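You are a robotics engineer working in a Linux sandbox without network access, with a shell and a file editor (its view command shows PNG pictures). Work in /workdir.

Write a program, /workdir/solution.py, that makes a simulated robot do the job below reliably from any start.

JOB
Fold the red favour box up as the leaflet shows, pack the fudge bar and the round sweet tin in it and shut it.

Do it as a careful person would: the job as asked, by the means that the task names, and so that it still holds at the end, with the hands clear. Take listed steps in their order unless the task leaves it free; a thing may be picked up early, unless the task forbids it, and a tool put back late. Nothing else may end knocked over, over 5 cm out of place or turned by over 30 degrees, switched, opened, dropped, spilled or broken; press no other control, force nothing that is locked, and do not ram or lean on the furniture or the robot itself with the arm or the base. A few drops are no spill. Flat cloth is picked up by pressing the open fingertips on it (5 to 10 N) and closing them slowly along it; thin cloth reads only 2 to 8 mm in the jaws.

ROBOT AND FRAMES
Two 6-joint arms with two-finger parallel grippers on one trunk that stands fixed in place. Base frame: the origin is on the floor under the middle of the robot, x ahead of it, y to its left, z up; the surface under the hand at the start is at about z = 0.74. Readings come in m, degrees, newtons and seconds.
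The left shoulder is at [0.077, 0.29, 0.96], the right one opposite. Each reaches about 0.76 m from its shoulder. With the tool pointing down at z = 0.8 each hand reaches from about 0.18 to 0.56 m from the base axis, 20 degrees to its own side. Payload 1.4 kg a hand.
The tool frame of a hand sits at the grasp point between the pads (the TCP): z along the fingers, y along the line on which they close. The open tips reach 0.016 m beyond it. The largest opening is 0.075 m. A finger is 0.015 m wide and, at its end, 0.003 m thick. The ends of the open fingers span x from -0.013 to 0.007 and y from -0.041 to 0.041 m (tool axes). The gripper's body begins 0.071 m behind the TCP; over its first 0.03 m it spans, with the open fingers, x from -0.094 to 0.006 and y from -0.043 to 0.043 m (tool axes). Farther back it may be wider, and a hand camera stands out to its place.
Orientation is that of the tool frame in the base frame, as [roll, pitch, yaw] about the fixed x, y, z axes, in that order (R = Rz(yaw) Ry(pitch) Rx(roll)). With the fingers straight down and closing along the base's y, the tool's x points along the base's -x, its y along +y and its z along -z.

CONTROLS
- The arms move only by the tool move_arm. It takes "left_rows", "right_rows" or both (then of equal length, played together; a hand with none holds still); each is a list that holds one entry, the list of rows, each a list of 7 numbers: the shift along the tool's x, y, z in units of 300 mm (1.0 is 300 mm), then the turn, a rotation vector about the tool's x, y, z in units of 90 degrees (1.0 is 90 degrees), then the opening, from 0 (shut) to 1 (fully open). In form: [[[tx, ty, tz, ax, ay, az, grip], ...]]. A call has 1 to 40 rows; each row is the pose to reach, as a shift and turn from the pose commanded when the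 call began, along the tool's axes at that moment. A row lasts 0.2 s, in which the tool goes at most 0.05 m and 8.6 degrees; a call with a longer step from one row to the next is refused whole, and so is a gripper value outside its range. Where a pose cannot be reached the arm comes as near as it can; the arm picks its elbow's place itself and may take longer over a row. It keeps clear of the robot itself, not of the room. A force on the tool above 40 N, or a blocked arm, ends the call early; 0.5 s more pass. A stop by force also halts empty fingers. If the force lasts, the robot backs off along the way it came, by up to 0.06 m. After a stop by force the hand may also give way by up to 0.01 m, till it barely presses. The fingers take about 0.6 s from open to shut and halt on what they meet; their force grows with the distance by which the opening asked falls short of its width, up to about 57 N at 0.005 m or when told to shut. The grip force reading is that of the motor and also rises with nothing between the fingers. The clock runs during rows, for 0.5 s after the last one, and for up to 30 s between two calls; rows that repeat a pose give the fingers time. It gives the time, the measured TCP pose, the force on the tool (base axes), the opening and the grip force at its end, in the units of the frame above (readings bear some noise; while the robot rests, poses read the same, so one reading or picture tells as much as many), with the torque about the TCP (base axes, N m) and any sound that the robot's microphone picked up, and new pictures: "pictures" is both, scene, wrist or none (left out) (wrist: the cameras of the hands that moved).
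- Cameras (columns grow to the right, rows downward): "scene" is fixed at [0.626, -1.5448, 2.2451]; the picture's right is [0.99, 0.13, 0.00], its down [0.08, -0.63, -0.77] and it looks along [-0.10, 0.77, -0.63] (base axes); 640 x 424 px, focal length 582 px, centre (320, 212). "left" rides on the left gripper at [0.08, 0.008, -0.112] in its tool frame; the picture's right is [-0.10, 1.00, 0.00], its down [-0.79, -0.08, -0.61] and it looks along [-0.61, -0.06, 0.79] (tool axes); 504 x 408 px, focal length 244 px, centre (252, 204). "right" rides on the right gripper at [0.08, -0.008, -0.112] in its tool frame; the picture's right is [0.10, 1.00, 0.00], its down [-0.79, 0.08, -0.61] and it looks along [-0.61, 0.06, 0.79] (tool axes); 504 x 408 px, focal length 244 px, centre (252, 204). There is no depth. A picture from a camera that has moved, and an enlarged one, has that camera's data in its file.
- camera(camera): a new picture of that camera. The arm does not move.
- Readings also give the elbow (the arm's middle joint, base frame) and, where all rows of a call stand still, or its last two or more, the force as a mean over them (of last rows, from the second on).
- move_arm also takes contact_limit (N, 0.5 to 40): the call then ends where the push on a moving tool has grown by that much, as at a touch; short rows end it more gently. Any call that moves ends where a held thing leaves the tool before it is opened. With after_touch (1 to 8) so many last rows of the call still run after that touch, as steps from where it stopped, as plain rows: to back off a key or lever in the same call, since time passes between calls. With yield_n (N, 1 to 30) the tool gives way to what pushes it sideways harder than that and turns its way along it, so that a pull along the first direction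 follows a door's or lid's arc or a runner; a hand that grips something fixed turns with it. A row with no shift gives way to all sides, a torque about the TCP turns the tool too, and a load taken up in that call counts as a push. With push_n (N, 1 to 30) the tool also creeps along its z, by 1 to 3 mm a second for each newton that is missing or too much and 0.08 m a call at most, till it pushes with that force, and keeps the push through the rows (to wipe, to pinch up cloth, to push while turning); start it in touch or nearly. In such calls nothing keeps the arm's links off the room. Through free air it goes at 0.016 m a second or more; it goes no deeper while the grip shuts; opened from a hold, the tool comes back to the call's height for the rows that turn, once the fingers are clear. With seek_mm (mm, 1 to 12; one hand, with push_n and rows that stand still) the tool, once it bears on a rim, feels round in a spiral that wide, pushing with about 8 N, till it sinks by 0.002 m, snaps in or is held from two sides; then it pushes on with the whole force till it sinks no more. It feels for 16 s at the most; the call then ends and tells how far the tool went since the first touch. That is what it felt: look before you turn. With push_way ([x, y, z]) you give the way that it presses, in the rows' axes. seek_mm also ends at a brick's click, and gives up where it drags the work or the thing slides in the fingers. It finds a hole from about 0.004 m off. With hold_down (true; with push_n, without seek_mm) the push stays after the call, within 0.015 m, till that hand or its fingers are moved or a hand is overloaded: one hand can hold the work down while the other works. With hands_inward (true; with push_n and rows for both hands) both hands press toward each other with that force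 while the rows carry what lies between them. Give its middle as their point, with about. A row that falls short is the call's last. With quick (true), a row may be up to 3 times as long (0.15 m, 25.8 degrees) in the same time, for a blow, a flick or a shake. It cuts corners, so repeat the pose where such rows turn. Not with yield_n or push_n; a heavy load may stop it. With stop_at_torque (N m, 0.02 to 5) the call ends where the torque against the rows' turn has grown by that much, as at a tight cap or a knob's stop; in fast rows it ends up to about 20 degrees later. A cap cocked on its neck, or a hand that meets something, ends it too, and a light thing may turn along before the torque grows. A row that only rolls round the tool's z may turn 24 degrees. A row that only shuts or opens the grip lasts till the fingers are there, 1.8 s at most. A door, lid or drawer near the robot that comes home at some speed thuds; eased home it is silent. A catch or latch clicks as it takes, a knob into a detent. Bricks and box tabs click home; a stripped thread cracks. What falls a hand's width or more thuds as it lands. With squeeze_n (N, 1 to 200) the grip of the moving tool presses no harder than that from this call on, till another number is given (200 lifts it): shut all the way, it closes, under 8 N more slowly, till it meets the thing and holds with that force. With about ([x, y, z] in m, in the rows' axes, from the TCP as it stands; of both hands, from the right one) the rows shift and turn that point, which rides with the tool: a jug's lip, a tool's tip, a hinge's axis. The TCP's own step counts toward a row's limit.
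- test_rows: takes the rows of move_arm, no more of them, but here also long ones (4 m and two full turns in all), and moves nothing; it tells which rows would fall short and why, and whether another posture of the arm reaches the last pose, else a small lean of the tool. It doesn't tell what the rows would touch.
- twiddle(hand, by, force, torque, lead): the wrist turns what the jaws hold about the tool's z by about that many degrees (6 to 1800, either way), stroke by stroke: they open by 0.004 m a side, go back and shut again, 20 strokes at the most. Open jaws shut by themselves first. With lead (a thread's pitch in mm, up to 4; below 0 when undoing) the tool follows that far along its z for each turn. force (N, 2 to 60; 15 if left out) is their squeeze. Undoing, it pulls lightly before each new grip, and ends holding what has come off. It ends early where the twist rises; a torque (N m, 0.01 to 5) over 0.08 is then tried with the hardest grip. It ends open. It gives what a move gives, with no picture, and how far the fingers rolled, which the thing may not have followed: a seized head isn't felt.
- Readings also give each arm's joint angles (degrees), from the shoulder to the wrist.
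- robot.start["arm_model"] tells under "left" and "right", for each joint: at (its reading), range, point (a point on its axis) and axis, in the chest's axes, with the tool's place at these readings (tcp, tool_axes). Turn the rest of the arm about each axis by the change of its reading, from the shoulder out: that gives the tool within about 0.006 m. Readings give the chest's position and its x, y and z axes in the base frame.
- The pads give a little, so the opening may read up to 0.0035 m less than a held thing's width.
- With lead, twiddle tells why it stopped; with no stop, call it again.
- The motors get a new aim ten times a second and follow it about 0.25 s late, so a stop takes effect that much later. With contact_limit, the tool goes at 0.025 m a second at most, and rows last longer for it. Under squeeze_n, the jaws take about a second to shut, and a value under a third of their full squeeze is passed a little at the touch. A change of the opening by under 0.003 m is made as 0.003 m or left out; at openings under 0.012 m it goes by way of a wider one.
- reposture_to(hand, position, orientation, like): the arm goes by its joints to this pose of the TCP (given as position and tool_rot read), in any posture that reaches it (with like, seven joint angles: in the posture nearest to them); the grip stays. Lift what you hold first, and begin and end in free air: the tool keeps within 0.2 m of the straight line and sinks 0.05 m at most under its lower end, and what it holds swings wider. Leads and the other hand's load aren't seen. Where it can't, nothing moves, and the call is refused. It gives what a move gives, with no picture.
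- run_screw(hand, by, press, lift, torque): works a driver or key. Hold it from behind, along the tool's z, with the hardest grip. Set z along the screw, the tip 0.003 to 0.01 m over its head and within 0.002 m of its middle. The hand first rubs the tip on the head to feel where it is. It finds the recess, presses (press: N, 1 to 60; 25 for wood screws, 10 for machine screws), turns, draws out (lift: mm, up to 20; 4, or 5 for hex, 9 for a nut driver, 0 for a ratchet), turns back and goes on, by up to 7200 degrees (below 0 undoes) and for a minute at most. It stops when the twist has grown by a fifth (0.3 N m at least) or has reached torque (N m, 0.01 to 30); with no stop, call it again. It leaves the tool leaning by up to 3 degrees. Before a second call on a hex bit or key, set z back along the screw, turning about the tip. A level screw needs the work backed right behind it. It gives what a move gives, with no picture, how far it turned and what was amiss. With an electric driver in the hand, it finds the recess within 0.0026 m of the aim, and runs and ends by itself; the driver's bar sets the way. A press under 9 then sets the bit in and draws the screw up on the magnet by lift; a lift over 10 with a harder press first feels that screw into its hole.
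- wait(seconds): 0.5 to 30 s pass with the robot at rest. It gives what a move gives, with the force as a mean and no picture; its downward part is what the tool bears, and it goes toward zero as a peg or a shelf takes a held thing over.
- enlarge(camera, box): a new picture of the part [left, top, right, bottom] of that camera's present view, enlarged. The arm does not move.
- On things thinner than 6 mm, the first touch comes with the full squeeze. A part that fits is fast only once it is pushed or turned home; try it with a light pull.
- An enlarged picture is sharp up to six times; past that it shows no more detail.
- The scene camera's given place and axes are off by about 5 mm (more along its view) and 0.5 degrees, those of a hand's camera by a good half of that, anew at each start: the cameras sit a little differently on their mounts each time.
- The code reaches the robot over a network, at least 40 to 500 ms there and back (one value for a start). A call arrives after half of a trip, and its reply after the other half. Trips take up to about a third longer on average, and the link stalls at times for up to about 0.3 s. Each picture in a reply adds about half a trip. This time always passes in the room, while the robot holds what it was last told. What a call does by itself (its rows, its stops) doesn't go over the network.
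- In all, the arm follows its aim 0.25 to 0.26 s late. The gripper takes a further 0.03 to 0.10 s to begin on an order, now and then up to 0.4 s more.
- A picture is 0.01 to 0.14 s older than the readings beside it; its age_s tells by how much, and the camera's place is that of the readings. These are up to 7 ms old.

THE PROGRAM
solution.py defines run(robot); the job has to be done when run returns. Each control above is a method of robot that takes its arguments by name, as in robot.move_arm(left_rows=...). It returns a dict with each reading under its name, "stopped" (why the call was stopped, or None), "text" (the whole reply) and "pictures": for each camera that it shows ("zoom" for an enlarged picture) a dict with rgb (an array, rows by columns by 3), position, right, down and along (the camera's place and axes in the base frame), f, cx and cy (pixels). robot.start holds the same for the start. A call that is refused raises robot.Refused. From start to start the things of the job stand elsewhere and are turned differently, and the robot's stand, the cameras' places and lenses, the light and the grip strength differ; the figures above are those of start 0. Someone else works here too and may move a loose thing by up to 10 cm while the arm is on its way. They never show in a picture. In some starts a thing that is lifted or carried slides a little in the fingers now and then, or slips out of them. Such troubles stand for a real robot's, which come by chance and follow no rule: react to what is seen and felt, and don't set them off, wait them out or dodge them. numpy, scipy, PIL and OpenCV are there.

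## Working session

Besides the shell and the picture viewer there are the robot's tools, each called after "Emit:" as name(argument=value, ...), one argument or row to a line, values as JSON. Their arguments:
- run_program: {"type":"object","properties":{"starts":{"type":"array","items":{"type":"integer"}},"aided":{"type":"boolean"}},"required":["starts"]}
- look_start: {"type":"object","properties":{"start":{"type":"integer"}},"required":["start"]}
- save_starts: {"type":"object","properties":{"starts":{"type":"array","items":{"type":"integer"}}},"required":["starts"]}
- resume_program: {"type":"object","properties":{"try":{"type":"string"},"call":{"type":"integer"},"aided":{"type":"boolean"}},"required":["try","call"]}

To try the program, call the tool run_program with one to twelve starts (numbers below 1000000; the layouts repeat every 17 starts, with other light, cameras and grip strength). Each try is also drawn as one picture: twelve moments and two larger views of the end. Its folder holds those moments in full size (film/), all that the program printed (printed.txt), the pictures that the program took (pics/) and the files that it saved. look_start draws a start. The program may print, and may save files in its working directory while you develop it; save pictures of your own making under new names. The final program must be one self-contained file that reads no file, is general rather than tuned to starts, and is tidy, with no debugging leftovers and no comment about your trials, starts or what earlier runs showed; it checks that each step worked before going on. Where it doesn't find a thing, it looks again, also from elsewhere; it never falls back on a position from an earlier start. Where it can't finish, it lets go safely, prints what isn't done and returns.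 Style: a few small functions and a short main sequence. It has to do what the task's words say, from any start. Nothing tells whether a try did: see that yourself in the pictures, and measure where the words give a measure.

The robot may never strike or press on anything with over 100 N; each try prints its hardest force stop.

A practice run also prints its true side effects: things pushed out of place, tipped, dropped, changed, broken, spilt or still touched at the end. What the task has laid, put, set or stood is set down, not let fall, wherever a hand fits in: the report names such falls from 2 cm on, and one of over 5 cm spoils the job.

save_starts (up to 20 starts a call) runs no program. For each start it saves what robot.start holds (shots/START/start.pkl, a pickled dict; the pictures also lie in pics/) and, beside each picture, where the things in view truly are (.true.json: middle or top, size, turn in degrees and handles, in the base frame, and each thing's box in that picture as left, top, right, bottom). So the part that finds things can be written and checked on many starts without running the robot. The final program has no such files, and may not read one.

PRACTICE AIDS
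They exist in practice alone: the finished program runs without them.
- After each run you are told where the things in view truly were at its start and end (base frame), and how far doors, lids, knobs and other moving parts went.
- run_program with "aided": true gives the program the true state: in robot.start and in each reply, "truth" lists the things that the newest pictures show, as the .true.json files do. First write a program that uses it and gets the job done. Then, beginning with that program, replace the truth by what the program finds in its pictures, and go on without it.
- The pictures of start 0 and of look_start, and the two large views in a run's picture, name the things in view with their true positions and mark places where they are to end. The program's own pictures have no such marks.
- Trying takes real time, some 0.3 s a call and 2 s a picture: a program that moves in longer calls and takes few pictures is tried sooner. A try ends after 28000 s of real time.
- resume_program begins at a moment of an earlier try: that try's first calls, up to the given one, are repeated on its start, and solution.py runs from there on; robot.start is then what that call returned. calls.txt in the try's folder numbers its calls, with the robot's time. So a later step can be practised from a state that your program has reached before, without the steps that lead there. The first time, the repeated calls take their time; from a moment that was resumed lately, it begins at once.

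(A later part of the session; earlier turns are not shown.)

```bash
cd /workdir/runs; for d in 064*; do echo "$d: drags $(grep -c '^\. [0-9]* drag' $d/log.txt) $(grep -o 'look ratchet_front.*fw:.*' $d/log.txt | sed 's/.*fw://' | tr '\n' ' ')"; done; grep -m22 -E '^\. .*(het_front|lightly)' 064_start12/log.txt | cut -c1-90 | sed -n '2,11p'; cd ../dev; cat > /tmp/e.py <<'E'
from ed import *
sub('c','''            if short:
                self.synchronise()
''','''            if short:
                self.synchronise()
            elif reply["stopped"]:
                self.command, self.other.command = self.reading(), self.other.reading()
''')
sub('c','''                self.command, steps = self.reading(), steps[min(int(lost[1]), len(steps) - 1):]
''','''                self.other.follow([(self.other.aim, self.other.preload, self.other.jaws)])
                steps = steps[min(int(lost[1]), len(steps) - 1):]
''')
sub('c','''        gaps[0] += step.touching * abs(BALL_SIDE) * BALL_MARGIN
        costs[1:, play > 0] = [[30], [300]] * ((BALL_MARGIN - gaps) / (BALL_MARGIN + 0.002)).max(2).clip(0)**4
        costs[1, play > 0] += 600 * (gaps[0].min(1) < -0.002)
''','''        costs[1, play > 0] = 600 * (gaps[0].min(1) < -0.0025)
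        gaps[0] += step.touching * abs(BALL_SIDE) * BALL_MARGIN
        costs[1:, play > 0] += [[30], [300]] * ((BALL_MARGIN - gaps) / (BALL_MARGIN + 0.002)).max(2).clip(0)**4
''')
sub('f','arm.rig.expect({"front wall": 68})','arm.rig.expect({"front wall": 75})')
sub('f',"WRIST @ ahead > -0.02)","WRIST @ ahead > 0)")
sub('g','rig.panels({"back wall": (90, 105, 120), "lid": 9}))','rig.panels({"front wall": (68, 76, 84), "back wall": (90, 105, 120), "lid": 9}))')
sub('harness.py',"    if err: raise err\n","    for a in rig.arms:\n        if norm(a.preload)<.01 and not a.has_box and norm((a.reading()-a.command)[:3,3])>.009: print('!SYNC',a.hand,I((a.reading()-a.command)[:3,3]*1000))\n    if err: raise err\n")
E
./py /tmp/e.py; grep -h "stopped" ../runs/03[0-5]*/log.txt | grep -v NOTE | head -3 | cut -c1-200; ./py kin.py all all 1
```

```text
064_start10: drags 2 10/12 26/27 42/43 
064_start12: drags 3 5/5 22/23 34/35 
064_start5: drags 10 11/12 28/27 
. 77 het_front l 59 -71 -1 e -1 -4 -2 F 0 3 20 w74.9/0  
. 78 p_lightly l 58 -72 -1 e -2 -5 -2 F 0 -4 17 w67.9/9 [394 212 -76] 
. 79 p_lightly l 58 -72 -1 e -2 -5 -2 F 0 -3 17 w67.9/9  
. 80 het_front l 58 -74 -1 e -2 -7 -2 F -1 -1 22 w66.4/13  
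. 81 het_front l 57 -60 -6 e -3 -1 -8 F -1 -6 10 w47.9/0 [395 212 -76] fw:5 
. 82 het_front l 58 -71 51 e -2 -4 0 F 1 1 1 w74.9/0 [397 212 -76] 
. 90 het_front l 57 -70 6 e -3 -3 -1 F 0 0 1 w74.9/0  
. 92 het_front l 58 -71 -1 e -2 -4 -2 F 0 2 23 w74.9/0  
. 93 p_lightly l 56 -72 0 e -4 -5 -2 F 1 -4 22 w65.0/13 [396 212 -76] 
. 94 p_lightly l 57 -72 -1 e -3 -5 -2 F 0 -2 21 w64.4/11  
<run_path>.Failed: the right hand was stopped on its way
<run_path>.Failed: the right hand was stopped on its way
<run_path>.Failed: the right hand was stopped on its way
0 back (35 14 -86) fold_back_wall.r oth 1 lbe/L6
0 sr (35 14 -86) flatten_top.r cost 661 0c
0 sl (35 14 -86) flatten_top.l cost 661 0c
0 shut (37 13 -49) shut_lid.r oth -3 bw/L6; brace.l cost 267 3h
1 back (36 18 -88) fold_back_wall.r oth -2 llw/L6
1 sr (36 18 -88) flatten_top.r cost 662 0c
1 sl (36 18 -88) flatten_top.l cost 663 0c
1 p1 (38 13 -49) sweet drawn9 0
1 p2 (38 13 -49) fudge drawn6 0; fudge drawn7 0
1 shut (38 13 -49) shut_lid.r oth 3 l/L6
2 back (35 18 -89) fold_back_wall.r oth -1 llw/L6
2 sr (35 18 -89) flatten_top.r cost 663 0c
2 sl (35 18 -89) flatten_top.l cost 664 0c
2 p2 (38 13 -50) fudge drawn6 0; fudge drawn7 0
2 shut (38 13 -50) shut_lid.r oth -3 bw/L6; brace.l cost 267 3h
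3 front (35 5 -86) bend_front.l lim -13
3 back (35 5 -86) fold_back_wall.r oth -3 llw/L6
3 ears (35 1 -88) sweep_rfe.r card -0 rfe/L6(-1 -8 -35)
3 sr (35 1 -88) flatten_top.r cost 663 0c
3 sl (35 1 -88) flatten_top.l cost 661 0c
3 shut (40 12 -50) shut_lid.r hard -0 L3:arm@37 14 101
4 back (36 14 -87) fold_back_wall.r oth -3 llw/L6
4 sr (36 14 -87) flatten_top.r cost 662 0c
4 sl (36 14 -87) flatten_top.l cost 662 0c
4 p2 (37 13 -50) sweet drawn6 0
5 front (34 20 -96) carry.l hard -16 L6:trunk@17 15 86
5 sr (34 20 -96) flatten_top.r cost 664 0c
5 sl (34 20 -96) flatten_top.l cost 659 0c
5 shut (39 13 -48) shut_lid.r oth -3 l/L6
6 sr (37 17 -86) flatten_top.r cost 661 0c
6 sl (37 17 -86) flatten_top.l cost 661 0c
6 shut (40 13 -49) shut_lid.r hard -1 L3:arm@37 15 101
7 front (35 20 -82) scoop_front.l hard -0 L6:trunk@19 8 86
7 back (35 18 -87) fold_back_wall.r oth -3 llw/L6
7 sr (35 18 -87) flatten_top.r cost 662 0c
7 sl (35 18 -87) flatten_top.l cost 662 0c
7 shut (39 13 -50) shut_lid.r oth -3 bw/L6; brace.l cost 267 3h
8 back (35 19 -94) fold_back_wall.r oth 2 llw/L6
8 sr (35 19 -94) flatten_top.r cost 657 0c
8 sl (35 19 -94) flatten_top.l cost 661 0c
9 sr (36 19 -87) flatten_top.r cost 662 0c
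9 sl (36 19 -87) flatten_top.l cost 662 0c
9 shut (40 12 -49) shut_lid.r hard -0 L3:arm@37 14 101
10 front (35 18 -89) bend_front.l lim -1
10 back (35 18 -89) fold_back_wall.r oth -1 llw/L6
10 sr (35 18 -89) flatten_top.r cost 662 0c
10 sl (35 18 -89) flatten_top.l cost 664 0c
10 shut (40 13 -49) shut_lid.r oth -3 l/L6
11 front (36 18 -90) bend_front.l lim -2
11 back (36 18 -90) fold_back_wall.r oth 3 lfe/L6
11 sr (36 18 -90) flatten_top.r cost 661 0c
11 sl (36 18 -90) flatten_top.l cost 661 0c
11 shut (41 13 -49) shut_lid.r oth -3 l/L6
12 front (37 18 -89) bend_front.l lim -2
12 sr (37 18 -89) flatten_top.r cost 662 0c
12 sl (37 18 -89) flatten_top.l cost 664 0c
12 shut (40 13 -49) shut_lid.r oth 3 l/L6
13 back (36 18 -87) pin.r cost 652 1c
13 sr (36 18 -87) flatten_top.r cost 662 0c
13 sl (36 18 -87) flatten_top.l cost 662 0c
13 p1 (39 13 -49) fudge drawn9 0
13 shut (39 13 -49) shut_lid.r oth -3 bw/L6; brace.l cost 267 3h
14 back (35 18 -88) fold_back_wall.r oth -2 llw/L6
14 sr (35 18 -88) flatten_top.r cost 662 0c
14 sl (35 18 -88) flatten_top.l cost 663 0c
14 shut (39 13 -50) shut_lid.r oth -3 bw/L6; brace.l cost 267 3h
15 front (36 18 -87) bend_front.l lim -2
15 back (36 18 -87) fold_back_wall.r oth -3 llw/L6
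15 sr (36 18 -87) flatten_top.r cost 662 0c
15 sl (36 18 -87) flatten_top.l cost 662 0c
15 shut (40 13 -50) shut_lid.r oth -3 l/L6
16 back (35 18 -87) fold_back_wall.r oth -3 llw/L6
16 sr (35 18 -87) flatten_top.r cost 662 0c
16 sl (35 18 -87) flatten_top.l cost 662 0c
 429s
```

```bash
cd /workdir/dev; grep -E '^\. [0-9]+ drag' ../runs/064_start5/log.txt | sed 's/.*\[/[/' | tr -d '\n'; echo; cat > /tmp/e.py <<'E'
from ed import *
sub('g','mm(101 * arm.side, 0, 68)','mm(101 * arm.side, 0, 70)')
sub('g','top._replace(force=-22 * Z)','top._replace(force=-25 * Z)')
sub('g','rig.panels({"front wall": (68, 76, 84), "back wall": (90, 105, 120), "lid": 9})','rig.panels({"front wall": range(68, 85, 4), "back wall": range(98, 123, 6), "lid": 9})')
sub('f','crowding(rig, places)) for stride','crowding(rig, places, [(0, -125, 115)])) for stride')
sub('kin.py',"    with mp.Pool(2) as P: print(''.join(P.map(job,","    with mp.Pool(2) as P: print(squash(P.map(job,")
sub('kin.py',"if __name__",'''def squash(outs):
    D={}
    for l in ''.join(outs).splitlines():
        m=re.match(r'(\\d+) (\\w+) \\(.*?\\) (.*)',l)
        for it in m[3].split('; '):
            v=re.search(r' (-?\\d+)',it);D.setdefault(m[2]+' '+re.sub(r' -?\\d+|@.*|\\(.*\\)','',it),[]).append(m[1]+(':'+v[1] if v else ''))
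    return ''.join(f"{k}: {' '.join(v)}\\n" for k,v in D.items())
if __name__''')
E
./py /tmp/e.py; ./py kin.py 0,1,3,5,8,13 back,front,sr,sl 1
```

```text
[265 240 -31] [301 206 -43] [289 202 -42] [289 205 -42] [346 212 -46] [286 182 -33] [297 182 -32] [312 179 -31] [306 178 -30] [351 207 -19] 
back fold_back_wall.r oth lbe/L6: 0:-1 3:2 8:-0 13:2
sr flatten_top.r costc: 0:658 1:660 3:658 5:689 8:675 13:659
sl flatten_top.l costc: 0:651 1:651 3:675 5:656 8:659 13:651
front scoop_front.l hard L6:trunk: 3:0
front bend_front.l lim: 3:-12
sl raise_flap.l card liw/L6: 3:-1
sl roll_flap.l costh: 3:95
 99s
```

```bash
cd /workdir/dev; cat > /tmp/e.py <<'E'
from ed import *
sub('f',"rig, inertia = arm.rig, 0.033","rig, place, inertia = arm.rig, free_place(arm.rig, *zone), 0.033")
sub('f',"    for _ in range(10):\n        place = free_place(rig, *zone)\n        if box_is_at(rig, place, 1.6):","    for slack in np.linspace(1.5, 3, 8):\n        if box_is_at(rig, place, slack):")
E
./py /tmp/e.py; cat > /tmp/k.py <<'E'
from kin import *
import kin
rig=rig_at(5,0,(.36,.18,-88),fw=90,bw=90,rfe=90,rbe=90,lfe=87,lbe=87,row=90,rwt=90,riw=90);arm=rig.right;box=rig.box
slants, edge = ATTITUDES[:, :3, :3] @ SLANT @ box[:3, :3], mm(-18, 0, 1)
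A = ATTITUDES[(arm.side * slants[:, 0] > 0.5) & (abs(slants[:, 2] - 0.15) < 0.15)]
tops = pose(apply(box, mm(101 * arm.side, 0, 70))) @ A @ pose(-edge)
c0=arm.strain(Step(pose(.02*Z)@tops))[1];c1=arm.strain(Step(tops,0,-10*Z,edge,touching=True,holding=True))[1]
for i in np.argsort(c0.sum(0)+c1.sum(0))[:4]:
    P=rig.panels();q=joints_for('right',pose(.02*Z)@tops[i]);g=card_gap(arm,q,CARD,P);a,j=np.unravel_index(g.argmin(),g.shape)
    print(att(rig,tops[i]),I(c0[:,i]),'|',I(c1[:,i]),list(P)[a],I(BALL_CENTRE[j]*1000),g.min())
E
./py /tmp/k.py
```

```text
9 -1 5|-4 -8 5 0 0 0 | 1 0 0 right wall top -22 -3 -7 0.019468432735536025
8 -3 5|-5 -8 3 0 0 0 | 1 0 0 right inner wall -13 -2 3 0.0189360641365771
7 -1 7|-5 -8 4 0 0 0 | 1 0 0 right lid wing -80 29 -86 0.013930411777774807
9 -1 3|-2 -9 3 0 0 0 | 1 0 0 right lid wing -85 10 -60 0.012436839681731334
```

```bash
cd /workdir/dev; cat > /tmp/e.py <<'E'
from ed import *
sub('g','''        rig.known |= flap(arm, 90, 90, 90) | {"front wall": 90, "back wall": 90}
        rig.bent.clear()
''','''        rig.lock([*flap(arm, 90, 90, 90), "front wall", "back wall"])
''')
sub('e','''    def view(self''','''    def lock(self, creases):
        """Note that these creases are now fixed at right angles."""
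        for crease in creases:
            self.known[crease] = self.tracker.state[slot(crease)] = 90
            self.bent.discard(crease)

    def view(self''')
E
./py /tmp/e.py; ./py kin.py 1,5 sr,sl 1; python3 go.py real 0 sur-end set="RETRY=1;ONCE=('sr','sl','shut')"
```

```text
sr roll_flap.r costh: 5:118
 33s
```

Emit:
run_program(
  starts=[12,8,3],
  aided=true,
)

```text
start 12: the program ran to its end; ended at 479 s after 269 calls; force stops 0; side effects: favour left front ear is still touched; favour left back ear is still touched; picture: runs/065_start12/film.png
truly, at the start (base frame, m): red favour box middle [0.444, 0.228, 0.741], turned -76.0 degrees; fudge bar middle [0.495, -0.188, 0.758], turned 148.0 degrees; red favour box inside top [0.447, 0.229, 0.743], turned -76.0 degrees; round sweet tin middle [0.434, -0.274, 0.759], turned 144.0 degrees; shredded paper tuft middle [0.378, -0.616, 0.983], turned -60.0 degrees; left small pail handle middle [0.397, -0.658, 0.929], turned to -0.0 degrees (shut 0.0, open 266.0); small tin pail middle [0.362, -0.678, 0.925], turned -60.0 degrees; red favour box front wall middle [0.348, 0.204, 0.741], turned to 0.0 degrees (shut 90.0, open 0.0); shredded paper tuft middle [0.424, -0.695, 0.983], turned -60.0 degrees; red favour box right front ear middle [0.381, 0.073, 0.741], turned to -0.0 degrees (shut 90.0, open 0.0); red favour box left front ear middle [0.316, 0.335, 0.741], turned to -0.0 degrees (shut 90.0, open 0.0); red favour box right outer wall middle [0.477, 0.091, 0.741], turned to 0.0 degrees (shut 90.0, open 0.0); water jug middle [-0.02, -0.57, 0.865], turned 90.0 degrees; red favour box right wall top middle [0.486, 0.056, 0.741], turned to 0.0 degrees (shut 90.0, open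 0.0); red favour box left outer wall middle [0.41, 0.365, 0.741], turned to 0.0 degrees (shut 90.0, open 0.0); sweets parts board middle [0.466, -0.229, 0.744], turned 144.0 degrees
truly, at the end (base frame, m): red favour box middle [0.361, 0.192, 0.742], turned -90.0 degrees; fudge bar middle [0.495, -0.188, 0.758], turned 148.0 degrees; red favour box inside top [0.365, 0.192, 0.743], turned -90.0 degrees; round sweet tin middle [0.434, -0.274, 0.759], turned 144.0 degrees; red favour box right inner wall middle [0.362, 0.073, 0.808], turned to 65.1 degrees (shut 90.0, open 0.0); red favour box left front ear middle [0.323, 0.299, 0.773], turned to 85.7 degrees (shut 90.0, open 0.0); red favour box left back ear middle [0.396, 0.3, 0.772], turned to 84.3 degrees (shut 90.0, open 0.0); red favour box right wall top middle [0.362, 0.042, 0.795], turned to 48.2 degrees (shut 90.0, open 0.0); red favour box right lid wing middle [0.427, 0.071, 0.873], turned to -1.4 degrees (shut 90.0, open 0.0); red favour box right front ear middle [0.325, 0.085, 0.773], turned to 87.3 degrees (shut 90.0, open 0.0); red favour box right outer wall middle [0.362, 0.063, 0.767], turned to 49.9 degrees (shut 90.0, open 0.0); red favour box right back ear middle [0.397, 0.086, 0.772], turned to 88.3 degrees (shut 90.0, open 0.0); red favour box left outer wall middle [0.359, 0.333, 0.742], turned to 0.3 degrees (shut 90.0, open 0.0); red favour box left lid wing middle [0.425, 0.314, 0.873], turned to -1.4 degrees (shut 90.0, open 0.0); red favour box front wall middle [0.294, 0.191, 0.774], turned to 90.2 degrees (shut 90.0, open 0.0); red favour box back wall middle [0.426, 0.193, 0.774], turned to 91.3 degrees (shut 90.0, open 0.0)
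truly, parts that move: left small pail handle turns from 0 (shut) to 266 (open) degrees: -0 at the start, -0 to -0 on the way, -0 at the end; red favour box front wall turns from 90 (shut) to 0 (open) degrees: 0 at the start, 0 to 134.9 on the way, 90.2 at the end; red favour box right front ear turns from 90 (shut) to 0 (open) degrees: -0 at the start, -0.9 to 89.7 on the way, 87.3 at the end; red favour box left front ear turns from 90 (shut) to 0 (open) degrees: -0 at the start, -0.9 to 87.4 on the way, 85.7 at the end; red favour box right outer wall turns from 90 (shut) to 0 (open) degrees: 0 at the start, -0.1 to 90 on the way, 49.9 at the end; red favour box right wall top turns from 90 (shut) to 0 (open) degrees: 0 at the start, 0 to 69.5 on the way, 48.2 at the end; red favour box left outer wall turns from 90 (shut) to 0 (open) degrees: 0 at the start, 0 to 5.1 on the way, 0.3 at the end; red favour box left inner wall turns from 90 (shut) to 0 (open) degrees: 0 at the start, 0 to 1 on the way, 1 at the end

start 8: the program ran to its end; ended at 548 s after 313 calls; force stops 0; side effects: favour right board was pushed out of place; favour left front ear is still touched; favour left back ear is still touched; picture: runs/065_start8/film.png
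truly, at the start (base frame, m): red favour box middle [0.314, 0.193, 0.741], turned -7.0 degrees; fudge bar middle [0.491, -0.024, 0.758], turned -115.0 degrees; red favour box inside top [0.314, 0.197, 0.743], turned -7.0 degrees; round sweet tin middle [0.583, -0.074, 0.759], turned -119.0 degrees; red favour box back wall middle [0.325, 0.291, 0.741], turned to -0.0 degrees (shut 90.0, open 0.0); red favour box front wall middle [0.302, 0.095, 0.741], turned to 0.0 degrees (shut 90.0, open 0.0); red favour box right outer wall middle [0.454, 0.176, 0.741], turned to 0.0 degrees (shut 90.0, open 0.0); red favour box right back ear middle [0.459, 0.274, 0.741], turned to 0.0 degrees (shut 90.0, open 0.0); red favour box right wall top middle [0.49, 0.172, 0.741], turned to 0.0 degrees (shut 90.0, open 0.0); red favour box right front ear middle [0.436, 0.08, 0.741], turned to -0.0 degrees (shut 90.0, open 0.0); red favour box left outer wall middle [0.174, 0.209, 0.741], turned to 0.0 degrees (shut 90.0, open 0.0); red favour box left back ear middle [0.191, 0.305, 0.741], turned to 0.0 degrees (shut 90.0, open 0.0); red favour box lid middle [0.337, 0.388, 0.741], turned to 0.0 degrees (shut 90.0, open 0.0); red favour box right inner wall middle [0.525, 0.168, 0.741], turned to 0.0 degrees (shut 90.0, open 0.0); red favour box left front ear middle [0.168, 0.111, 0.741], turned to -0.0 degrees (shut 90.0, open 0.0); water jug middle [0.46, -0.629, 0.865], turned 135.0 degrees
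truly, at the end (base frame, m): red favour box middle [0.353, 0.171, 0.742], turned -94.0 degrees; fudge bar middle [0.46, -0.095, 0.758], turned -91.0 degrees; red favour box inside top [0.357, 0.17, 0.743], turned -94.0 degrees; round sweet tin middle [0.566, -0.109, 0.759], turned -93.0 degrees; red favour box right wall top middle [0.346, 0.066, 0.807], turned to 78.1 degrees (shut 90.0, open 0.0); red favour box left front ear middle [0.324, 0.281, 0.772], turned to 84.1 degrees (shut 90.0, open 0.0); red favour box left back ear middle [0.396, 0.275, 0.772], turned to 86.5 degrees (shut 90.0, open 0.0); red favour box right inner wall middle [0.346, 0.069, 0.776], turned to 101.1 degrees (shut 90.0, open 0.0); red favour box right outer wall middle [0.346, 0.062, 0.774], turned to 89.7 degrees (shut 90.0, open 0.0); red favour box right lid wing middle [0.41, 0.045, 0.873], turned to -1.5 degrees (shut 90.0, open 0.0); red favour box right front ear middle [0.31, 0.068, 0.772], turned to 89.6 degrees (shut 90.0, open 0.0); red favour box right back ear middle [0.382, 0.063, 0.772], turned to 89.6 degrees (shut 90.0, open 0.0); red favour box left outer wall middle [0.363, 0.311, 0.742], turned to 0.4 degrees (shut 90.0, open 0.0); red favour box left lid wing middle [0.427, 0.287, 0.873], turned to -1.4 degrees (shut 90.0, open 0.0); red favour box front wall middle [0.287, 0.175, 0.774], turned to 91.0 degrees (shut 90.0, open 0.0); red favour box back wall middle [0.419, 0.166, 0.774], turned to 91.2 degrees (shut 90.0, open 0.0)
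truly, parts that move: red favour box back wall turns from 90 (shut) to 0 (open) degrees: -0 at the start, -0.2 to 122.3 on the way, 91.2 at the end; red favour box front wall turns from 90 (shut) to 0 (open) degrees: 0 at the start, 0 to 135.7 on the way, 91 at the end; red favour box right outer wall turns from 90 (shut) to 0 (open) degrees: 0 at the start, -1.8 to 90.1 on the way, 89.7 at the end; red favour box right back ear turns from 90 (shut) to 0 (open) degrees: 0 at the start, 0 to 98.3 on the way, 89.6 at the end; red favour box right wall top turns from 90 (shut) to 0 (open) degrees: 0 at the start, 0 to 78.5 on the way, 78.1 at the end; red favour box right front ear turns from 90 (shut) to 0 (open) degrees: -0 at the start, -1.8 to 89.7 on the way, 89.6 at the end; red favour box left outer wall turns from 90 (shut) to 0 (open) degrees: 0 at the start, -0.1 to 5.1 on the way, 0.4 at the end; red favour box left back ear turns from 90 (shut) to 0 (open) degrees: 0 at the start, -3.8 to 87.5 on the way, 86.5 at the end

start 3: the program ran to its end; ended at 399 s after 233 calls; force stops 1, the hardest at 49 N; side effects: favour front is still touched; picture: runs/065_start3/film.png
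truly, at the start (base frame, m): red favour box middle [0.285, -0.061, 0.741], turned -72.0 degrees; fudge bar middle [0.325, -0.537, 0.758], turned -53.0 degrees; red favour box inside top [0.289, -0.059, 0.743], turned -72.0 degrees; round sweet tin middle [0.414, -0.48, 0.759], turned -57.0 degrees; red favour box left outer wall middle [0.242, 0.074, 0.741], turned to 0.0 degrees (shut 90.0, open 0.0); red favour box front wall middle [0.191, -0.091, 0.741], turned to 0.0 degrees (shut 90.0, open 0.0); sweets parts board middle [0.367, -0.51, 0.744], turned -57.0 degrees; red favour box back wall middle [0.379, -0.03, 0.741], turned to -0.0 degrees (shut 90.0, open 0.0); red favour box left wall top middle [0.231, 0.108, 0.741], turned to 0.0 degrees (shut 90.0, open 0.0); red favour box left front ear middle [0.151, 0.038, 0.741], turned to -0.0 degrees (shut 90.0, open 0.0); red favour box left back ear middle [0.336, 0.098, 0.741], turned to 0.0 degrees (shut 90.0, open 0.0); red favour box left inner wall middle [0.22, 0.141, 0.741], turned to 0.0 degrees (shut 90.0, open 0.0); red favour box right inner wall middle [0.35, -0.262, 0.741], turned to 0.0 degrees (shut 90.0, open 0.0); red favour box right outer wall middle [0.329, -0.195, 0.741], turned to 0.0 degrees (shut 90.0, open 0.0); red favour box lid middle [0.472, 0.0, 0.741], turned to 0.0 degrees (shut 90.0, open 0.0); red favour box right wall top middle [0.34, -0.229, 0.741], turned to 0.0 degrees (shut 90.0, open 0.0)
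truly, at the end (base frame, m): red favour box middle [0.34, 0.05, 0.741], turned -84.0 degrees; fudge bar middle [0.325, -0.537, 0.758], turned -53.0 degrees; red favour box inside top [0.344, 0.051, 0.743], turned -84.0 degrees; round sweet tin middle [0.414, -0.48, 0.759], turned -57.0 degrees; red favour box right inner wall middle [0.361, -0.15, 0.775], turned to 2.6 degrees (shut 90.0, open 0.0); red favour box left front ear middle [0.286, 0.152, 0.778], turned to 86.0 degrees (shut 90.0, open 0.0); red favour box front wall middle [0.268, 0.043, 0.773], turned to 78.7 degrees (shut 90.0, open 0.0); red favour box right wall top middle [0.358, -0.124, 0.751], turned to 33.4 degrees (shut 90.0, open 0.0); red favour box right outer wall middle [0.355, -0.09, 0.745], turned to 6.7 degrees (shut 90.0, open 0.0); red favour box left outer wall middle [0.326, 0.191, 0.742], turned to 0.7 degrees (shut 90.0, open 0.0); red favour box right front ear middle [0.308, -0.06, 0.778], turned to 86.3 degrees (shut 90.0, open 0.0); red favour box left wall top middle [0.322, 0.226, 0.742], turned to 0.5 degrees (shut 90.0, open 0.0); red favour box right back ear middle [0.418, -0.05, 0.785], turned to 83.8 degrees (shut 90.0, open 0.0); red favour box left back ear middle [0.396, 0.165, 0.785], turned to 84.0 degrees (shut 90.0, open 0.0); red favour box back wall middle [0.429, 0.06, 0.765], turned to 45.8 degrees (shut 90.0, open 0.0); red favour box left inner wall middle [0.319, 0.261, 0.743], turned to 0.3 degrees (shut 90.0, open 0.0)
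truly, parts that move: red favour box left outer wall turns from 90 (shut) to 0 (open) degrees: 0 at the start, 0 to 1 on the way, 0.7 at the end; red favour box front wall turns from 90 (shut) to 0 (open) degrees: 0 at the start, 0 to 135.3 on the way, 78.7 at the end; red favour box back wall turns from 90 (shut) to 0 (open) degrees: -0 at the start, -0.1 to 121 on the way, 45.8 at the end; red favour box left wall top turns from 90 (shut) to 0 (open) degrees: 0 at the start, 0 to 0.5 on the way, 0.5 at the end; red favour box left front ear turns from 90 (shut) to 0 (open) degrees: -0 at the start, -1.4 to 87.1 on the way, 86 at the end; red favour box left back ear turns from 90 (shut) to 0 (open) degrees: 0 at the start, -8.3 to 86.4 on the way, 84 at the end; red favour box left inner wall turns from 90 (shut) to 0 (open) degrees: 0 at the start, 0 to 0.3 on the way, 0.3 at the end; red favour box right inner wall turns from 90 (shut) to 0 (open) degrees: 0 at the start, 0 to 2.6 on the way, 2.6 at the end
```

```bash
cd /workdir/dev; X='.+?' W=130 ./logs 065 | grep -v LIMIT; grep -hE 'roll_flap [lr] |roke_down|tten_top [lr]' ../runs/065*/log.txt | cut -c1-110
```

```text
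== 065_start12
MARK sur 45 t=76 [444 228 -76]
MARK front 125 t=181 [363 184 -86] fw:75
MARK back 162 t=265 [358 184 -85] fw:78 bw:61
MARK ears 218 t=382 [376 185 -87] fw:82 bw:44 rfe:86 rbe:87 lfe:86 lbe:81
! 241 look hold 0.92  d 0 1 0 fw:76/76 riw:7/1
! 261 look roll_flap 0.79  d 0 1 0 row:36/42 riw:8/1
! <run_path>.Failed: the tabs of the right inner wall have not clicked home
== 065_start3
MARK sur 45 t=75 [285 -61 -72]
MARK front 117 t=171 [347 59 -86] fw:74
MARK back 160 t=260 [347 50 -89] fw:78 bw:60
MARK ears 221 t=379 [355 11 -88] fw:83 bw:45 rfe:86 rbe:84 lfe:86 lbe:84
!NOTE 229 stopped in row 7 (left hand):  at 49 N 
! 233 look raise_flap 0.88**  d 0 -1 0 row:8/7 rwt:24/33 riw:11/3
! <run_path>.Failed: the right outer wall is not folded far enough
== 065_start8
MARK sur 45 t=73 [314 193 -7]
Trying again: the left hand has not got the front wall.
MARK front 168 t=247 [338 197 -92] fw:75
MARK back 211 t=334 [346 172 -93] fw:78 bw:61
MARK ears 268 t=455 [358 169 -94] fw:82 bw:44 rfe:86 rbe:86 lfe:86 lbe:82
! <run_path>.Failed: the tabs of the right inner wall have not clicked home
. 262 roll_flap r 105 3 17 e 0 3 5 F 0 0 6 w8.6/35  rfe:90 rbe:90 row:90 rwt:69 riw:111 
. 263 roke_down r 107 2 14 e 2 -1 -3 F 1 -2 20 w8.6/34  
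. 264 roke_down r 107 2 14 e 2 -1 -3 F 1 -2 21 w8.6/35  
. 265 roke_down r 107 2 14 e 2 -1 -3 F -2 0 20 w8.6/34  
. 266 roke_down r 107 2 14 e 2 -1 -3 F -1 0 21 w8.6/34  
. 267 roke_down r 107 2 14 e 2 -1 -3 F -1 1 20 w8.6/34  
. 268 roke_down r 107 2 14 e 2 -1 -3 F -1 0 19 w8.6/35  
. 269 roll_flap r 102 2 91 e -3 2 -1 F 0 0 -1 w50.2/0  rfe:87 row:50 rwt:48 riw:65 
. 306 roll_flap r 106 1 14 e 1 1 2 F 0 -1 2 w8.3/60 [353 171 -94] rfe:90 rbe:90 row:90 rwt:68 riw:112 
. 307 roke_down r 108 -2 11 e 2 -3 -3 F -1 1 21 w8.7/27  
. 308 roke_down r 108 -2 10 e 2 -2 -3 F 0 1 20 w8.9/19  rwt:73 riw:107 
. 309 roke_down r 108 -2 10 e 2 -3 -4 F -1 0 16 w9.2/14  
. 310 roke_down r 108 -2 10 e 2 -3 -4 F 0 0 16 w9.2/13  rwt:76 riw:104 
. 311 roke_down r 109 -1 6 e 3 -2 -8 F -1 1 10 w9.3/7  rwt:78 
. 312 roke_down r 109 -1 6 e 3 -2 -8 F -1 1 9 w9.3/7  riw:102 
. 313 roll_flap r 102 2 92 e -3 2 0 F 0 0 -2 w49.9/0  
```

```bash
cd /workdir/dev; sed -n '/MARK ears/,$p' ../runs/065_start3/log.txt | grep -v '^+' | cut -c1-120 | head -8; ./py mv.py 065_start8; sed -n '/MARK sur/,/MARK front/p' ../runs/065_start8/log.txt | grep -E 'drag l|carry l|oop_front l|Trying|look ratchet_front.*fw|^\? ' | cut -c1-100
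```

```text
MARK ears 221 t=379 [355 11 -88] fw:83 bw:45 rfe:86 rbe:84 lfe:86 lbe:84
. 222 end_front l -55 -77 30 e -1 3 1 F -1 1 11 w2.3/56 [354 11 -88] fw:76 
. 227 lip_under l -64 -80 59 e -4 0 -2 F 2 1 -1 w4.0/0 [345 24 -88 z14 t11] fw:68 
. 228 lip_under r 201 0 3 e 9 0 -11 F 7 0 1 w0.0/42 [341 49 -85 z11 t5] fw:76 row:4 
!NOTE 229 stopped in row 7 (left hand):  at 49 N 
. 229 lip_under l -87 -89 33 e 0 0 0 F 0 -1 9 w2.3/57 [340 50 -84] fw:79 row:0 
. 230 aise_flap r 185 1 58 e -1 1 0 F 0 -1 2 w0.0/42  row:7 rwt:33 riw:3 
! 233 look raise_flap 0.88**  d 0 -1 0 row:8/7 rwt:24/33 riw:11/3
_start8 54/drag fudge ba [3. 0. 0.] 62/drag round sw [ 3. -3.  0.] 74/drag sweets p [ 4. -2.  0.] 155/carry fudge ba [-33. -78.   0.] 155/carry round sw [-21. -31.   0.] 204/fold_back_wall sweets p [-28. -56.   0.] 259/sweep fudge ba [-1.  7.  0.]
. 51 drag l 15 62 62 e 2 -1 0 F 0 0 -1 w0.0/44 [336 212 -12] 
. 59 drag l 12 58 61 e 2 -1 0 F 0 1 -2 w0.0/44 [347 217 -15] 
. 67 drag l -60 229 61 e 2 1 0 F 0 0 -2 w0.0/44 [353 220 -19] 
. 75 drag l 147 -8 61 e 1 3 -1 F 1 0 -1 w0.0/44 [340 204 -22] 
+ 93 look ratchet_front 0.94  d 1 0 0 fw:0/0
+ 108 look ratchet_front 0.93  d 1 0 0 fw:16/19
+ 125 look ratchet_front 0.78  d 0 -1 0 fw:32/33
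. 127 oop_front l 65 -89 12 e -3 1 1 F -2 1 1 w75.0/0  
. 128 oop_front l 67 -72 35 e 0 1 0 F 1 -1 -1 w5.0/6 [345 227 -19 z1 t1] fw:67 
Trying again: the left hand has not got the front wall.
. 141 drag l 82 89 60 e 0 2 -2 F 0 0 -1 w0.0/45 [369 196 -22] 
. 146 oop_front l 65 -89 11 e -3 0 0 F -2 1 0 w74.5/0  
. 147 oop_front l 66 -71 35 e -2 2 0 F 3 -1 0 w2.4/60 [367 201 -21 z1 t1] fw:73 
. 151 carry l -71 -95 37 e 2 5 1 F 2 0 0 w2.4/59 [342 212 -88 z3 t1] 
. 157 carry l 80 -77 39 e 0 2 1 F -2 -2 2 w2.4/60 [341 199 -91 z4 t1] 
```

```bash
cd /workdir/dev
cat > /tmp/k.py <<'E'
from kin import *
import base
_w=way_to
def w(rig,place):
    W=_w(rig,place);card=np.concatenate([apply(inv(rig.box)@P,RIMS[k][0][::2]) for k,P in rig.panels().items()]);r=rig.room
    A=[blend(a,b,u) for a,b in zip([rig.box,*W],W) for u in(.33,.67,1)];P=apply(np.array(A),card)
    o.append(f"({I(rig.tracker.state[SLIDE]*(100,100,1))})>({I(W[4][:2,3]*100)} {turn_of(W[4])[2]:.0f})>({I(place*(100,100,1))}) b{r.gap_to('board',P).min()*1000:.0f} t{r.to_tall[cell_of(P)].min()*1000:.0f}");return W
base.way_to=w
for n in (8,8,8,5,5,2,10,1,4,15,0):
    rig=rig_at(n);o=[];fold_front_wall(rig);print(n,*o,re.sub('bend_front.l lim -\\d+','',report()))
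E
./py /tmp/k.py; ./py -c "
from ed import *
show('d','gap_to')"
```

```text
8 (36 23 -16)>(30 26 -73)>(34 21 -93) b-17 t-18 
    def gap_to(self, name, points):
        outside = abs(apply(inv(self.things[name]), points) + SIZES[name] * Z / 2) - SIZES[name] / 2
        return norm(outside.clip(0), axis=-1) + outside[..., :2].max(-1).clip(max=0) * (outside[..., 2] < 0)Traceback (most recent call last):
  File "/tmp/k.py", line 10, in <module>
    rig=rig_at(n);o=[];fold_front_wall(rig);print(n,*o,re.sub('bend_front.l lim -\\d+','',report()))
                       ~~~~~~~~~~~~~~~^^^^^
  File "/workdir/dev/src/g_folding.py", line 62, in fold_front_wall
    drag(arm, PINCH_ZONE)
    ~~~~^^^^^^^^^^^^^^^^^
  File "/workdir/dev/src/f_handling.py", line 138, in drag
    _, *steps = approach(arm, Step(pose(0.03 * Z) @ hands),
                ~~~~~~~~^^^^^^^^^^^^^^^^^^^^^^^^^^^^^^^^^^^
                         *(Step(pose(shift) @ hands, 0, 7 * ahead - 15 * Z, holding=True) for shift in (0 * Z, stroke + 0.007 * ahead)))
                         ^^^^^^^^^^^^^^^^^^^^^^^^^^^^^^^^^^^^^^^^^^^^^^^^^^^^^^^^^^^^^^^^^^^^^^^^^^^^^^^^^^^^^^^^^^^^^^^^^^^^^^^^^^^^^^^
  File "/workdir/dev/src/e_rig.py", line 148, in approach
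    steps = arm.plan(*steps)
  File "/workdir/dev/kin.py", line 46, in _plan
    S=_p(arm,*steps,**k);c=np.array([arm.strain(s)[1][:,0] for s in S]);i,j=np.unravel_index(c.argmax(),c.shape);note((caller()+'.'+arm.hand[0],'cost'),(80-c.max())/1000,f"{i}{'jch'[j]}");return S
  File "/workdir/dev/src/c_motion.py", line 213, in plan
    raise Failed(f"the {self.hand} hand cannot reach its work")
base.Failed: the left hand cannot reach its work
```

```bash
cd /workdir/dev; cat > /tmp/e.py <<'E'
from ed import *
sub('f','''def crowding(rig, places, hands=()):
    """How badly the box, and hands at these points of its frame (mm), would lack room at each x, y and yaw."""''','''def crowding(rig, places, hands=(), lift=np.eye(4)):
    """How badly the box, and hands at these points of its frame (mm), would lack room at each x, y and yaw."""''')
sub('f',"    poses = on_table(*places.T)\n","    poses = on_table(*places.T) @ lift\n")
fn('f','''
def way_to(rig, place, lifts):
    """Poses that lead the box to this x, y and yaw past the things round it, with the first of these lifts that will do."""
    here = rig.tracker.state[SLIDE]
    turns = (here + place) / 2 + RANDOM.normal(0, 0.3, (600, 3)) * (1, 1, 250) * norm((place - here) / (1, 1, 250))
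    ways = np.r_[np.linspace(here, turns, 6), np.linspace(turns, place, 6)[1:]]
    strides = norm(np.diff(ways, axis=0) / (0.01, 0.01, 2.5), axis=2)
    costs = [60 * rank + sum(stride * (0.1 * stride + crowding(rig, places, [(0, -125, 115)], lift))
                             for stride, places in zip(strides, ways[1:-1])) for rank, lift in enumerate(lifts)]
    rank, best = divmod(np.argmin(costs), len(turns))
    return on_table(*ways[:, best].T) @ lifts[rank]


def tipping(holder, tilt):
    """The move, in its own frame, that tips the box about its edge on the holding hand's side."""
    edge = 245 if holder.rig.angle(f"{holder.hand} outer wall") < 20 else 108
    pivot = pose(mm(holder.side * edge, 0, 0))
    return pose(0.002 * Z) @ pivot @ spin(Y, holder.side * tilt) @ inv(pivot)
''')
s=open(path('f')).read();i=s.rindex('def tipping');j=s.index('def slip_under');open(path('f'),'w').write(s[:i]+s[j:])
fn('f','''
def carry(arm, zone):
    """Take the box by its front wall to a free place in this zone; once its walls are locked, just off the table."""
    rig, place = arm.rig, free_place(arm.rig, *zone)
    for _ in range(3):
        if not box_is_at(rig, place):
            hold(arm)
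            way = way_to(rig, place, [pose(0.006 * Z * ("left outer wall" in rig.locked)), tipping(arm, 7)])
            grasp = inv(rig.box) @ arm.goal
            rig.expect_box(way[-1])
            arm.move(*(Step(T @ grasp) for T in way))
            arm.move(Step(pose(0.001 * Z) @ rig.box @ grasp), pace=0.005)
            settle(arm)
            hold(arm)
            rig.look()
    if not box_is_at(rig, place, 3):
        raise Failed("the box does not follow the hand")
''')
fn('f','''
def slip_under(arm, steps, tilt):
    """Make these steps while the other hand tips the box by this angle."""
    box, level = arm.rig.box, arm.other.goal
    arm.other.move(Step(box @ tipping(arm.other, tilt) @ inv(box) @ level))
    if arm.other.width > CARD + 0.0005:
        raise Failed("the box has slipped in the fingers")
    arm.move(*steps, pace=0.012)
    arm.other.move(Step(pose(0.003 * Z) @ level), pace=0.005)
''')
sub('g','''    rig.expect(flap(arm, 42, 2, 1))
    slip_under(arm, steps[:2], tipping(arm.other, 13 if rig.locked else 9))
''','''    slip_under(arm, steps[:2], 13 if rig.locked else 9)
    rig.expect(flap(arm, 14, 8, 7))
    confirm(rig)
    require(rig, f"{arm.hand} outer wall", 5)
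    rig.expect(flap(arm, 42, 2, 1))
''')
fn('e','''
def confirm(rig):
    """Look again, and return the small shift that the box turns out to have from where it was thought to be."""
    before = rig.box
    rig.look()
    if norm(apply(rig.box, PANELS["floor"].outline) - apply(before, PANELS["floor"].outline), axis=1).max() > 0.012:
        raise Failed("the box has moved")
    return rig.box @ inv(before)


def approach(arm, *steps):
    """Plan these steps, go to the first, look again, and return them all as they now lie."""
    steps = arm.plan(*steps)
    arm.travel(steps[0])
    shift = confirm(arm.rig)
    return [step._replace(pose=shift @ step.pose) for step in steps]
''','approach')
sub('g','''    arm.move(*(scoop(angle, depth, 0.005 + depth / 1000 * sin(75 - angle) / cos(75 - angle)) for angle in np.linspace(start, 75, 6)),
             *[scoop(77, depth, 0)] * 4, pace=0.005)
''','''    arm.move(*(scoop(angle, depth, max(5 + depth * sin(75 - angle) / cos(75 - angle), 14) / 1000)
               for angle in np.linspace(start, 72, 6)), pace=0.005)
    arm.move(*[scoop(77, depth, 0)] * 3)
''')
sub('g','''    steps = approach(arm, *steps)
    nip = steps[-1].pose
    rig.expect(flap(arm, 48, 45, 45))
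    rig.clicks = 0
    arm.move(*steps, Step(nip), Step(nip), pace=0.012)
    if arm.width > 0.0105:
        arm.move(Step(nip, 0.026), *steps[-3:], Step(nip), Step(nip))
    with suppress(Failed):
        stroke_down(arm)
    arm.move(Step(arm.tool), Step(arm.tool, 0.05), Step(pose(0.08 * Z) @ nip, 0.05), squeeze_n=200)
    if not rig.clicks:
        raise Failed(f"the tabs of the {inner} have not clicked home")
''','''    *steps, (nip, *_) = approach(arm, *steps)
    rig.expect(flap(arm, 48, 45, 55))
    rig.clicks = 0
    arm.move(*steps, pace=0.012)
    arm.move(Step(nip), Step(nip))
    if arm.width > 0.0105:
        arm.move(Step(nip, 0.026), *steps[-2:], Step(nip), Step(nip))
    with suppress(Failed):
        stroke_down(arm)
    arm.move(Step(arm.tool), Step(arm.tool, 0.05), Step(pose(0.08 * Z) @ nip, 0.05), squeeze_n=200)
''')
fn('g','''
def stroke_down(arm):
    """Bear down on the nipped double wall and ease the grip till it slips, which draws the tabs into their slots."""
    grip = arm.tool
    for squeeze in (30, 22, 22, 16, 16, 11, 6):
        if arm.rig.clicks < 2:
            arm.move(*[Step(pose((arm.tool - grip)[2, 3] * Z) @ grip, 0, -32 * Z)] * 3, squeeze_n=squeeze)
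''')
sub('g','''        roll_flap(arm)
        rig.lock([*flap(arm, 90, 90, 90), "front wall", "back wall"])
    flatten_top(arm)
''','''        roll_flap(arm)
        if not rig.clicks:
            rig.expect(flap(arm, 90, 75, 105))
            flatten_top(arm)
        if not rig.clicks:
            rig.expect(flap(arm, 48, 45, 55))
            raise Failed(f"the tabs of the {arm.hand} inner wall have not clicked home")
        rig.lock([*flap(arm, 90, 90, 90), "front wall", "back wall"])
    flatten_top(arm)
''')
sub('f',"- 0.46) - 0.12,","- 0.47) - 0.11,")
E
./py /tmp/e.py; cat > /tmp/k.py <<'E'
from kin import *
import base
_w=way_to
def w(rig,place,l):
    W=_w(rig,place,l);card=np.concatenate([apply(inv(rig.box)@P,RIMS[k][0][::2]) for k,P in rig.panels().items()]);r=rig.room
    A=[blend(a,b,u) for a,b in zip(W,W[1:]) for u in(.33,.67,1)];P=apply(np.array(A),card)
    o.append(f"({I(rig.tracker.state[SLIDE]*(100,100,1))})>({I(W[5][:3,3]*100)} {turn_of(W[5])[2]:.0f})>({I(place*(100,100,1))}) b{min(r.gap_to(k,P).min() for k in r.things)*1000:.0f} t{r.to_tall[cell_of(P)].min()*1000:.0f}");return W
base.way_to=w
def job(n):
    global o
    rig=rig_at(n);o=[]
    try: fold_front_wall(rig)
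    except Failed as e: o.append(str(e))
    return ' '.join([str(n),*o,re.sub('bend_front.l lim -\\d+','',report())])
import multiprocessing as mp
with mp.Pool(2) as P: print(*P.map(job,(8,5,2,10,8,1,5,4,8,0),1),sep='\n')
E
./py /tmp/k.py
```

```text
8 (36 23 -16)>(43 12 77 -60)>(34 21 -93) b19 t-14 
5 (35 18 -19)>(46 7 77 -59)>(34 19 -96) b18 t-21 
2 (35 25 -29)>(38 25 74 -50)>(34 21 -83) b-2 t5 
10 (33 12 -65)>(32 13 74 -76)>(35 17 -87) b11 t-5 scoop_front.l hard -14 L6:trunk@19 11 86
8 (36 21 -25)>(44 11 77 -60)>(35 21 -94) b19 t-7 
1 (35 24 -29)>(39 28 74 -44)>(35 23 -80) b1 t11 
5 (37 22 -42)>(35 -1 77 -61)>(35 20 -96) b15 t-21 carry.l hard -46 L3:arm@31 -13 103
4 (36 14 -39)>(36 14 74 -63)>(36 14 -86) b13 t21 
8 (35 21 -27)>(43 12 77 -57)>(34 21 -92) b22 t-5 
0 drag.l turn 64
```

```bash
cd /workdir/dev; cat > /tmp/e.py <<'E'
from ed import *
sub('g','''        if not rig.clicks:
            rig.expect(flap(arm, 90, 75, 105))
            flatten_top(arm)
        if not rig.clicks:
            rig.expect(flap(arm, 48, 45, 55))
            raise Failed(f"the tabs of the {arm.hand} inner wall have not clicked home")
        rig.lock([*flap(arm, 90, 90, 90), "front wall", "back wall"])
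    flatten_top(arm)
''','''        rig.lock([*flap(arm, 90, 90, 90), "front wall", "back wall"])
    flatten_top(arm)
    if not rig.clicks:
        rig.expect(flap(arm, 90, 90, 90) | flap(arm, 48, 45, 55) | (SPRUNG_BACK if arm is rig.right else {}))
        raise Failed(f"the tabs of the {arm.hand} inner wall have not clicked home")
''')
sub('h','SPRUNG_BACK = {"front wall": 76, "back wall": 62}\n\n\n','')
sub('g','SLANT = unit(np.array([-32.0, 0, -33]))\n','SLANT = unit(np.array([-32.0, 0, -33]))\nSPRUNG_BACK = {"front wall": 77, "back wall": 63}\n')
sub('f','''    turns = (here + place) / 2 + RANDOM.normal(0, 0.3, (600, 3)) * (1, 1, 250) * norm((place - here) / (1, 1, 250))
''','''    detours = RANDOM.normal(0, 0.3 * norm((place - here) / (1, 1, 250)), (600, 3)).clip(-0.08, 0.08)
    turns = (here + place) / 2 + detours * (1, 1, 250)
''')
E
./py /tmp/e.py; ./py /tmp/k.py | grep '^[58]' | cut -c1-150;  X='.+?' ./two 8 2 sur-sr | grep -v '^[+?]'
```

```text
8 (36 23 -16)>(42 14 77 -35)>(34 21 -93) b21 t-11 
5 (35 18 -19)>(42 11 77 -59)>(34 19 -96) b22 t-21 
8 (36 21 -25)>(43 13 77 -63)>(35 21 -94) b24 t-11 
5 (37 22 -42)>(34 16 77 -49)>(35 20 -96) b32 t-21 
8 (35 21 -27)>(42 13 77 -57)>(34 21 -92) b27 t-7 
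== 8
MARK sur 45 t=57 [314 193 -7]
! Failed: the box does not follow the hand
 real 31s
== 2
MARK sur 45 t=54 [269 249 -28]
! Failed: the box does not follow the hand
 real 39s
```

```bash
cd /workdir/dev; for s in 8 2; do grep -E 'drag l|carry l|oop_front l' /tmp/loc$s/log.txt | cut -c1-100; done
```

```text
. 51 drag l 86 226 61 e 0 0 0 F 0 0 0 w-1.8/0 [339 204 -18] Lf+/l=1 Lf-/l=15
. 59 drag l -60 231 61 e 1 -1 0 F 0 0 0 w-1.8/0  
. 67 drag l -60 231 61 e 1 -1 0 F 0 0 0 w-1.8/0  
. 75 drag l -60 231 61 e 1 -1 0 F 0 0 0 w-1.8/0  
. 83 drag l -60 231 61 e 1 -1 0 F 0 0 0 w-1.8/0  
. 91 drag l -60 231 61 e 1 -1 0 F 0 0 0 w-1.8/0  
. 99 drag l -60 231 61 e 1 -1 0 F 0 0 0 w-1.8/0  
. 107 drag l -60 231 61 e 1 -1 0 F 0 0 0 w-1.8/0  
. 51 drag l 84 111 60 e -1 1 -1 F 0 0 0 w-1.8/0 [274 250 -28] Lf+/bw=1
. 59 drag l 86 108 61 e 0 -1 -1 F 0 0 0 w-1.8/0  
. 67 drag l 85 108 61 e 0 -1 -1 F 0 0 0 w-1.8/0 [275 250 -28] 
. 75 drag l 85 108 61 e 0 -1 -1 F 0 0 0 w-1.8/0 [276 250 -28] 
. 83 drag l 85 108 61 e 0 -1 -1 F 0 0 0 w-1.8/0 [278 250 -28] 
. 91 drag l 85 108 61 e 0 -1 -1 F 0 0 0 w-1.8/0 [280 250 -28] 
. 99 drag l 85 108 61 e 0 -1 -1 F 0 0 0 w-1.8/0 [282 250 -28] 
. 107 drag l 84 108 61 e 0 -1 -1 F 0 0 0 w-1.8/0 [284 250 -28] 
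```

```bash
cd /workdir/dev; timeout 100 python3 go.py local 2 front from=sur set="SPLIT=('drag',)" | head -6 | cut -c1-140
```

```text
. 51 drag <-2 1 10|-9 5 -2> l -7 77 2 e 0 0 0 F 0 0 0 w-1.8/0 [269 249 -28] 
. 52 drag <-2 1 10|-9 5 -2> l 13 83 0 e 20 7 -1 F 0 0 0 w-1.8/0  
. 53 drag <-2 1 10|-9 5 -2> l 107 112 -2 e 19 6 -3 F 0 0 0 w-1.8/0  
. 54 drag <-2 1 10|-9 5 -2> l 86 105 -3 e -2 -1 -4 F 0 0 0 w-1.8/0  
. 55 drag <-2 1 10|-9 5 -2> l 87 106 61 e 0 0 -1 F 0 0 0 w-1.8/0  
. 63 drag <-2 -1 10|-6 -8 -2> l -7 77 2 e 0 0 0 F 0 0 0 w-1.8/0  
```

```bash
cd /workdir/dev; cat > /tmp/e.py <<'E'
from ed import *
sub('f','''        hands = tips_at(starts[best], ATTITUDES[(ATTITUDES[:, 2, 2] < -cos(37)) & (ATTITUDES[:, :3, :3] @ WRIST @ ahead > 0)])
''','''        hands = gliding(arm, starts[best], ahead)
''')
sub('f','def drag(arm, zone):','''def gliding(arm, place, ahead):
    """Poses with the fingertips at this place in which friction along this way neither lifts them nor digs them in."""
    poses = tips_at(place, ATTITUDES[ATTITUDES[:, 2, 2] < -cos(50)])
    links = link_poses(arm.hand, joints_for(arm.hand, poses))
    up, along = (joint_torques(links, place, force) / np.sqrt(STIFFNESS) for force in (Z, ahead))
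    return poses[abs((up * along).sum(1)) < 0.6 * (up * up).sum(1)]


def drag(arm, zone):''')
sub('f',"arm.move(Step(steps[0].pose), *steps, Step(steps[1].pose),","arm.move(Step(steps[0].pose), Step(steps[0].pose, 0, -12 * Z), *steps, Step(steps[1].pose),\n                ")
sub('f',"1.15 * strokes[best]","1.1 * strokes[best]")
E
./py /tmp/e.py; ./py /tmp/k.py | cut -c1-150 | grep -v 't-*[0-9]* $';  X='.+?' ./two 8 2 front-sr from=sur | grep -v '^[+?]'; for s in 8 2; do grep -E 'drag l|carry l|oop_front l' /tmp/loc$s/log.txt | head -7| cut -c1-100; done
```

```text
10 (33 12 -65)>(32 13 74 -76)>(35 17 -87) b11 t-5 scoop_front.l hard -14 L6:trunk@19 11 86
0 
== 8
! Failed: the left hand has not got the front wall
 real 13s
== 2
! Failed: the left hand has not got the front wall
 real 16s
. 51 drag l 84 230 59 e 2 -2 -2 F 0 0 0 w-1.8/0 [371 236 -18] Lf-/l=27
. 59 drag l -9 52 61 e 0 0 0 F 0 0 0 w-1.8/0 [339 237 -19] Lf+/f=22 Lf-/f=22
. 94 oop_front l 67 -90 10 e 0 0 0 F 0 0 0 w75.0/0  
. 95 oop_front l 68 -73 36 e 1 -1 0 F 0 0 0 w14.0/0 [350 280 -15] Lf+/fw=1 Lf-/fw=1
. 96 oop_front l 68 -74 36 e 0 0 0 F 0 0 0 w-1.8/0  
. 51 drag l 83 105 61 e 0 0 -1 F 0 0 0 w-1.8/0 [361 229 -29] Lf+/bw=30 Lf-/bw=2
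. 59 drag l 61 -31 61 e -1 2 -1 F 0 0 0 w-1.8/0 [332 238 -31] Lf+/f=35 Lf-/f=5
. 109 oop_front l 66 -93 11 e 0 0 0 F 0 0 0 w75.0/0  
. 110 oop_front l 66 -74 40 e 0 0 0 F 0 0 0 w14.0/0 [342 271 -25] Lf+/fw=1 Lf-/fw=1
. 111 oop_front l 66 -75 40 e 0 0 0 F 0 0 0 w-1.8/0  
```

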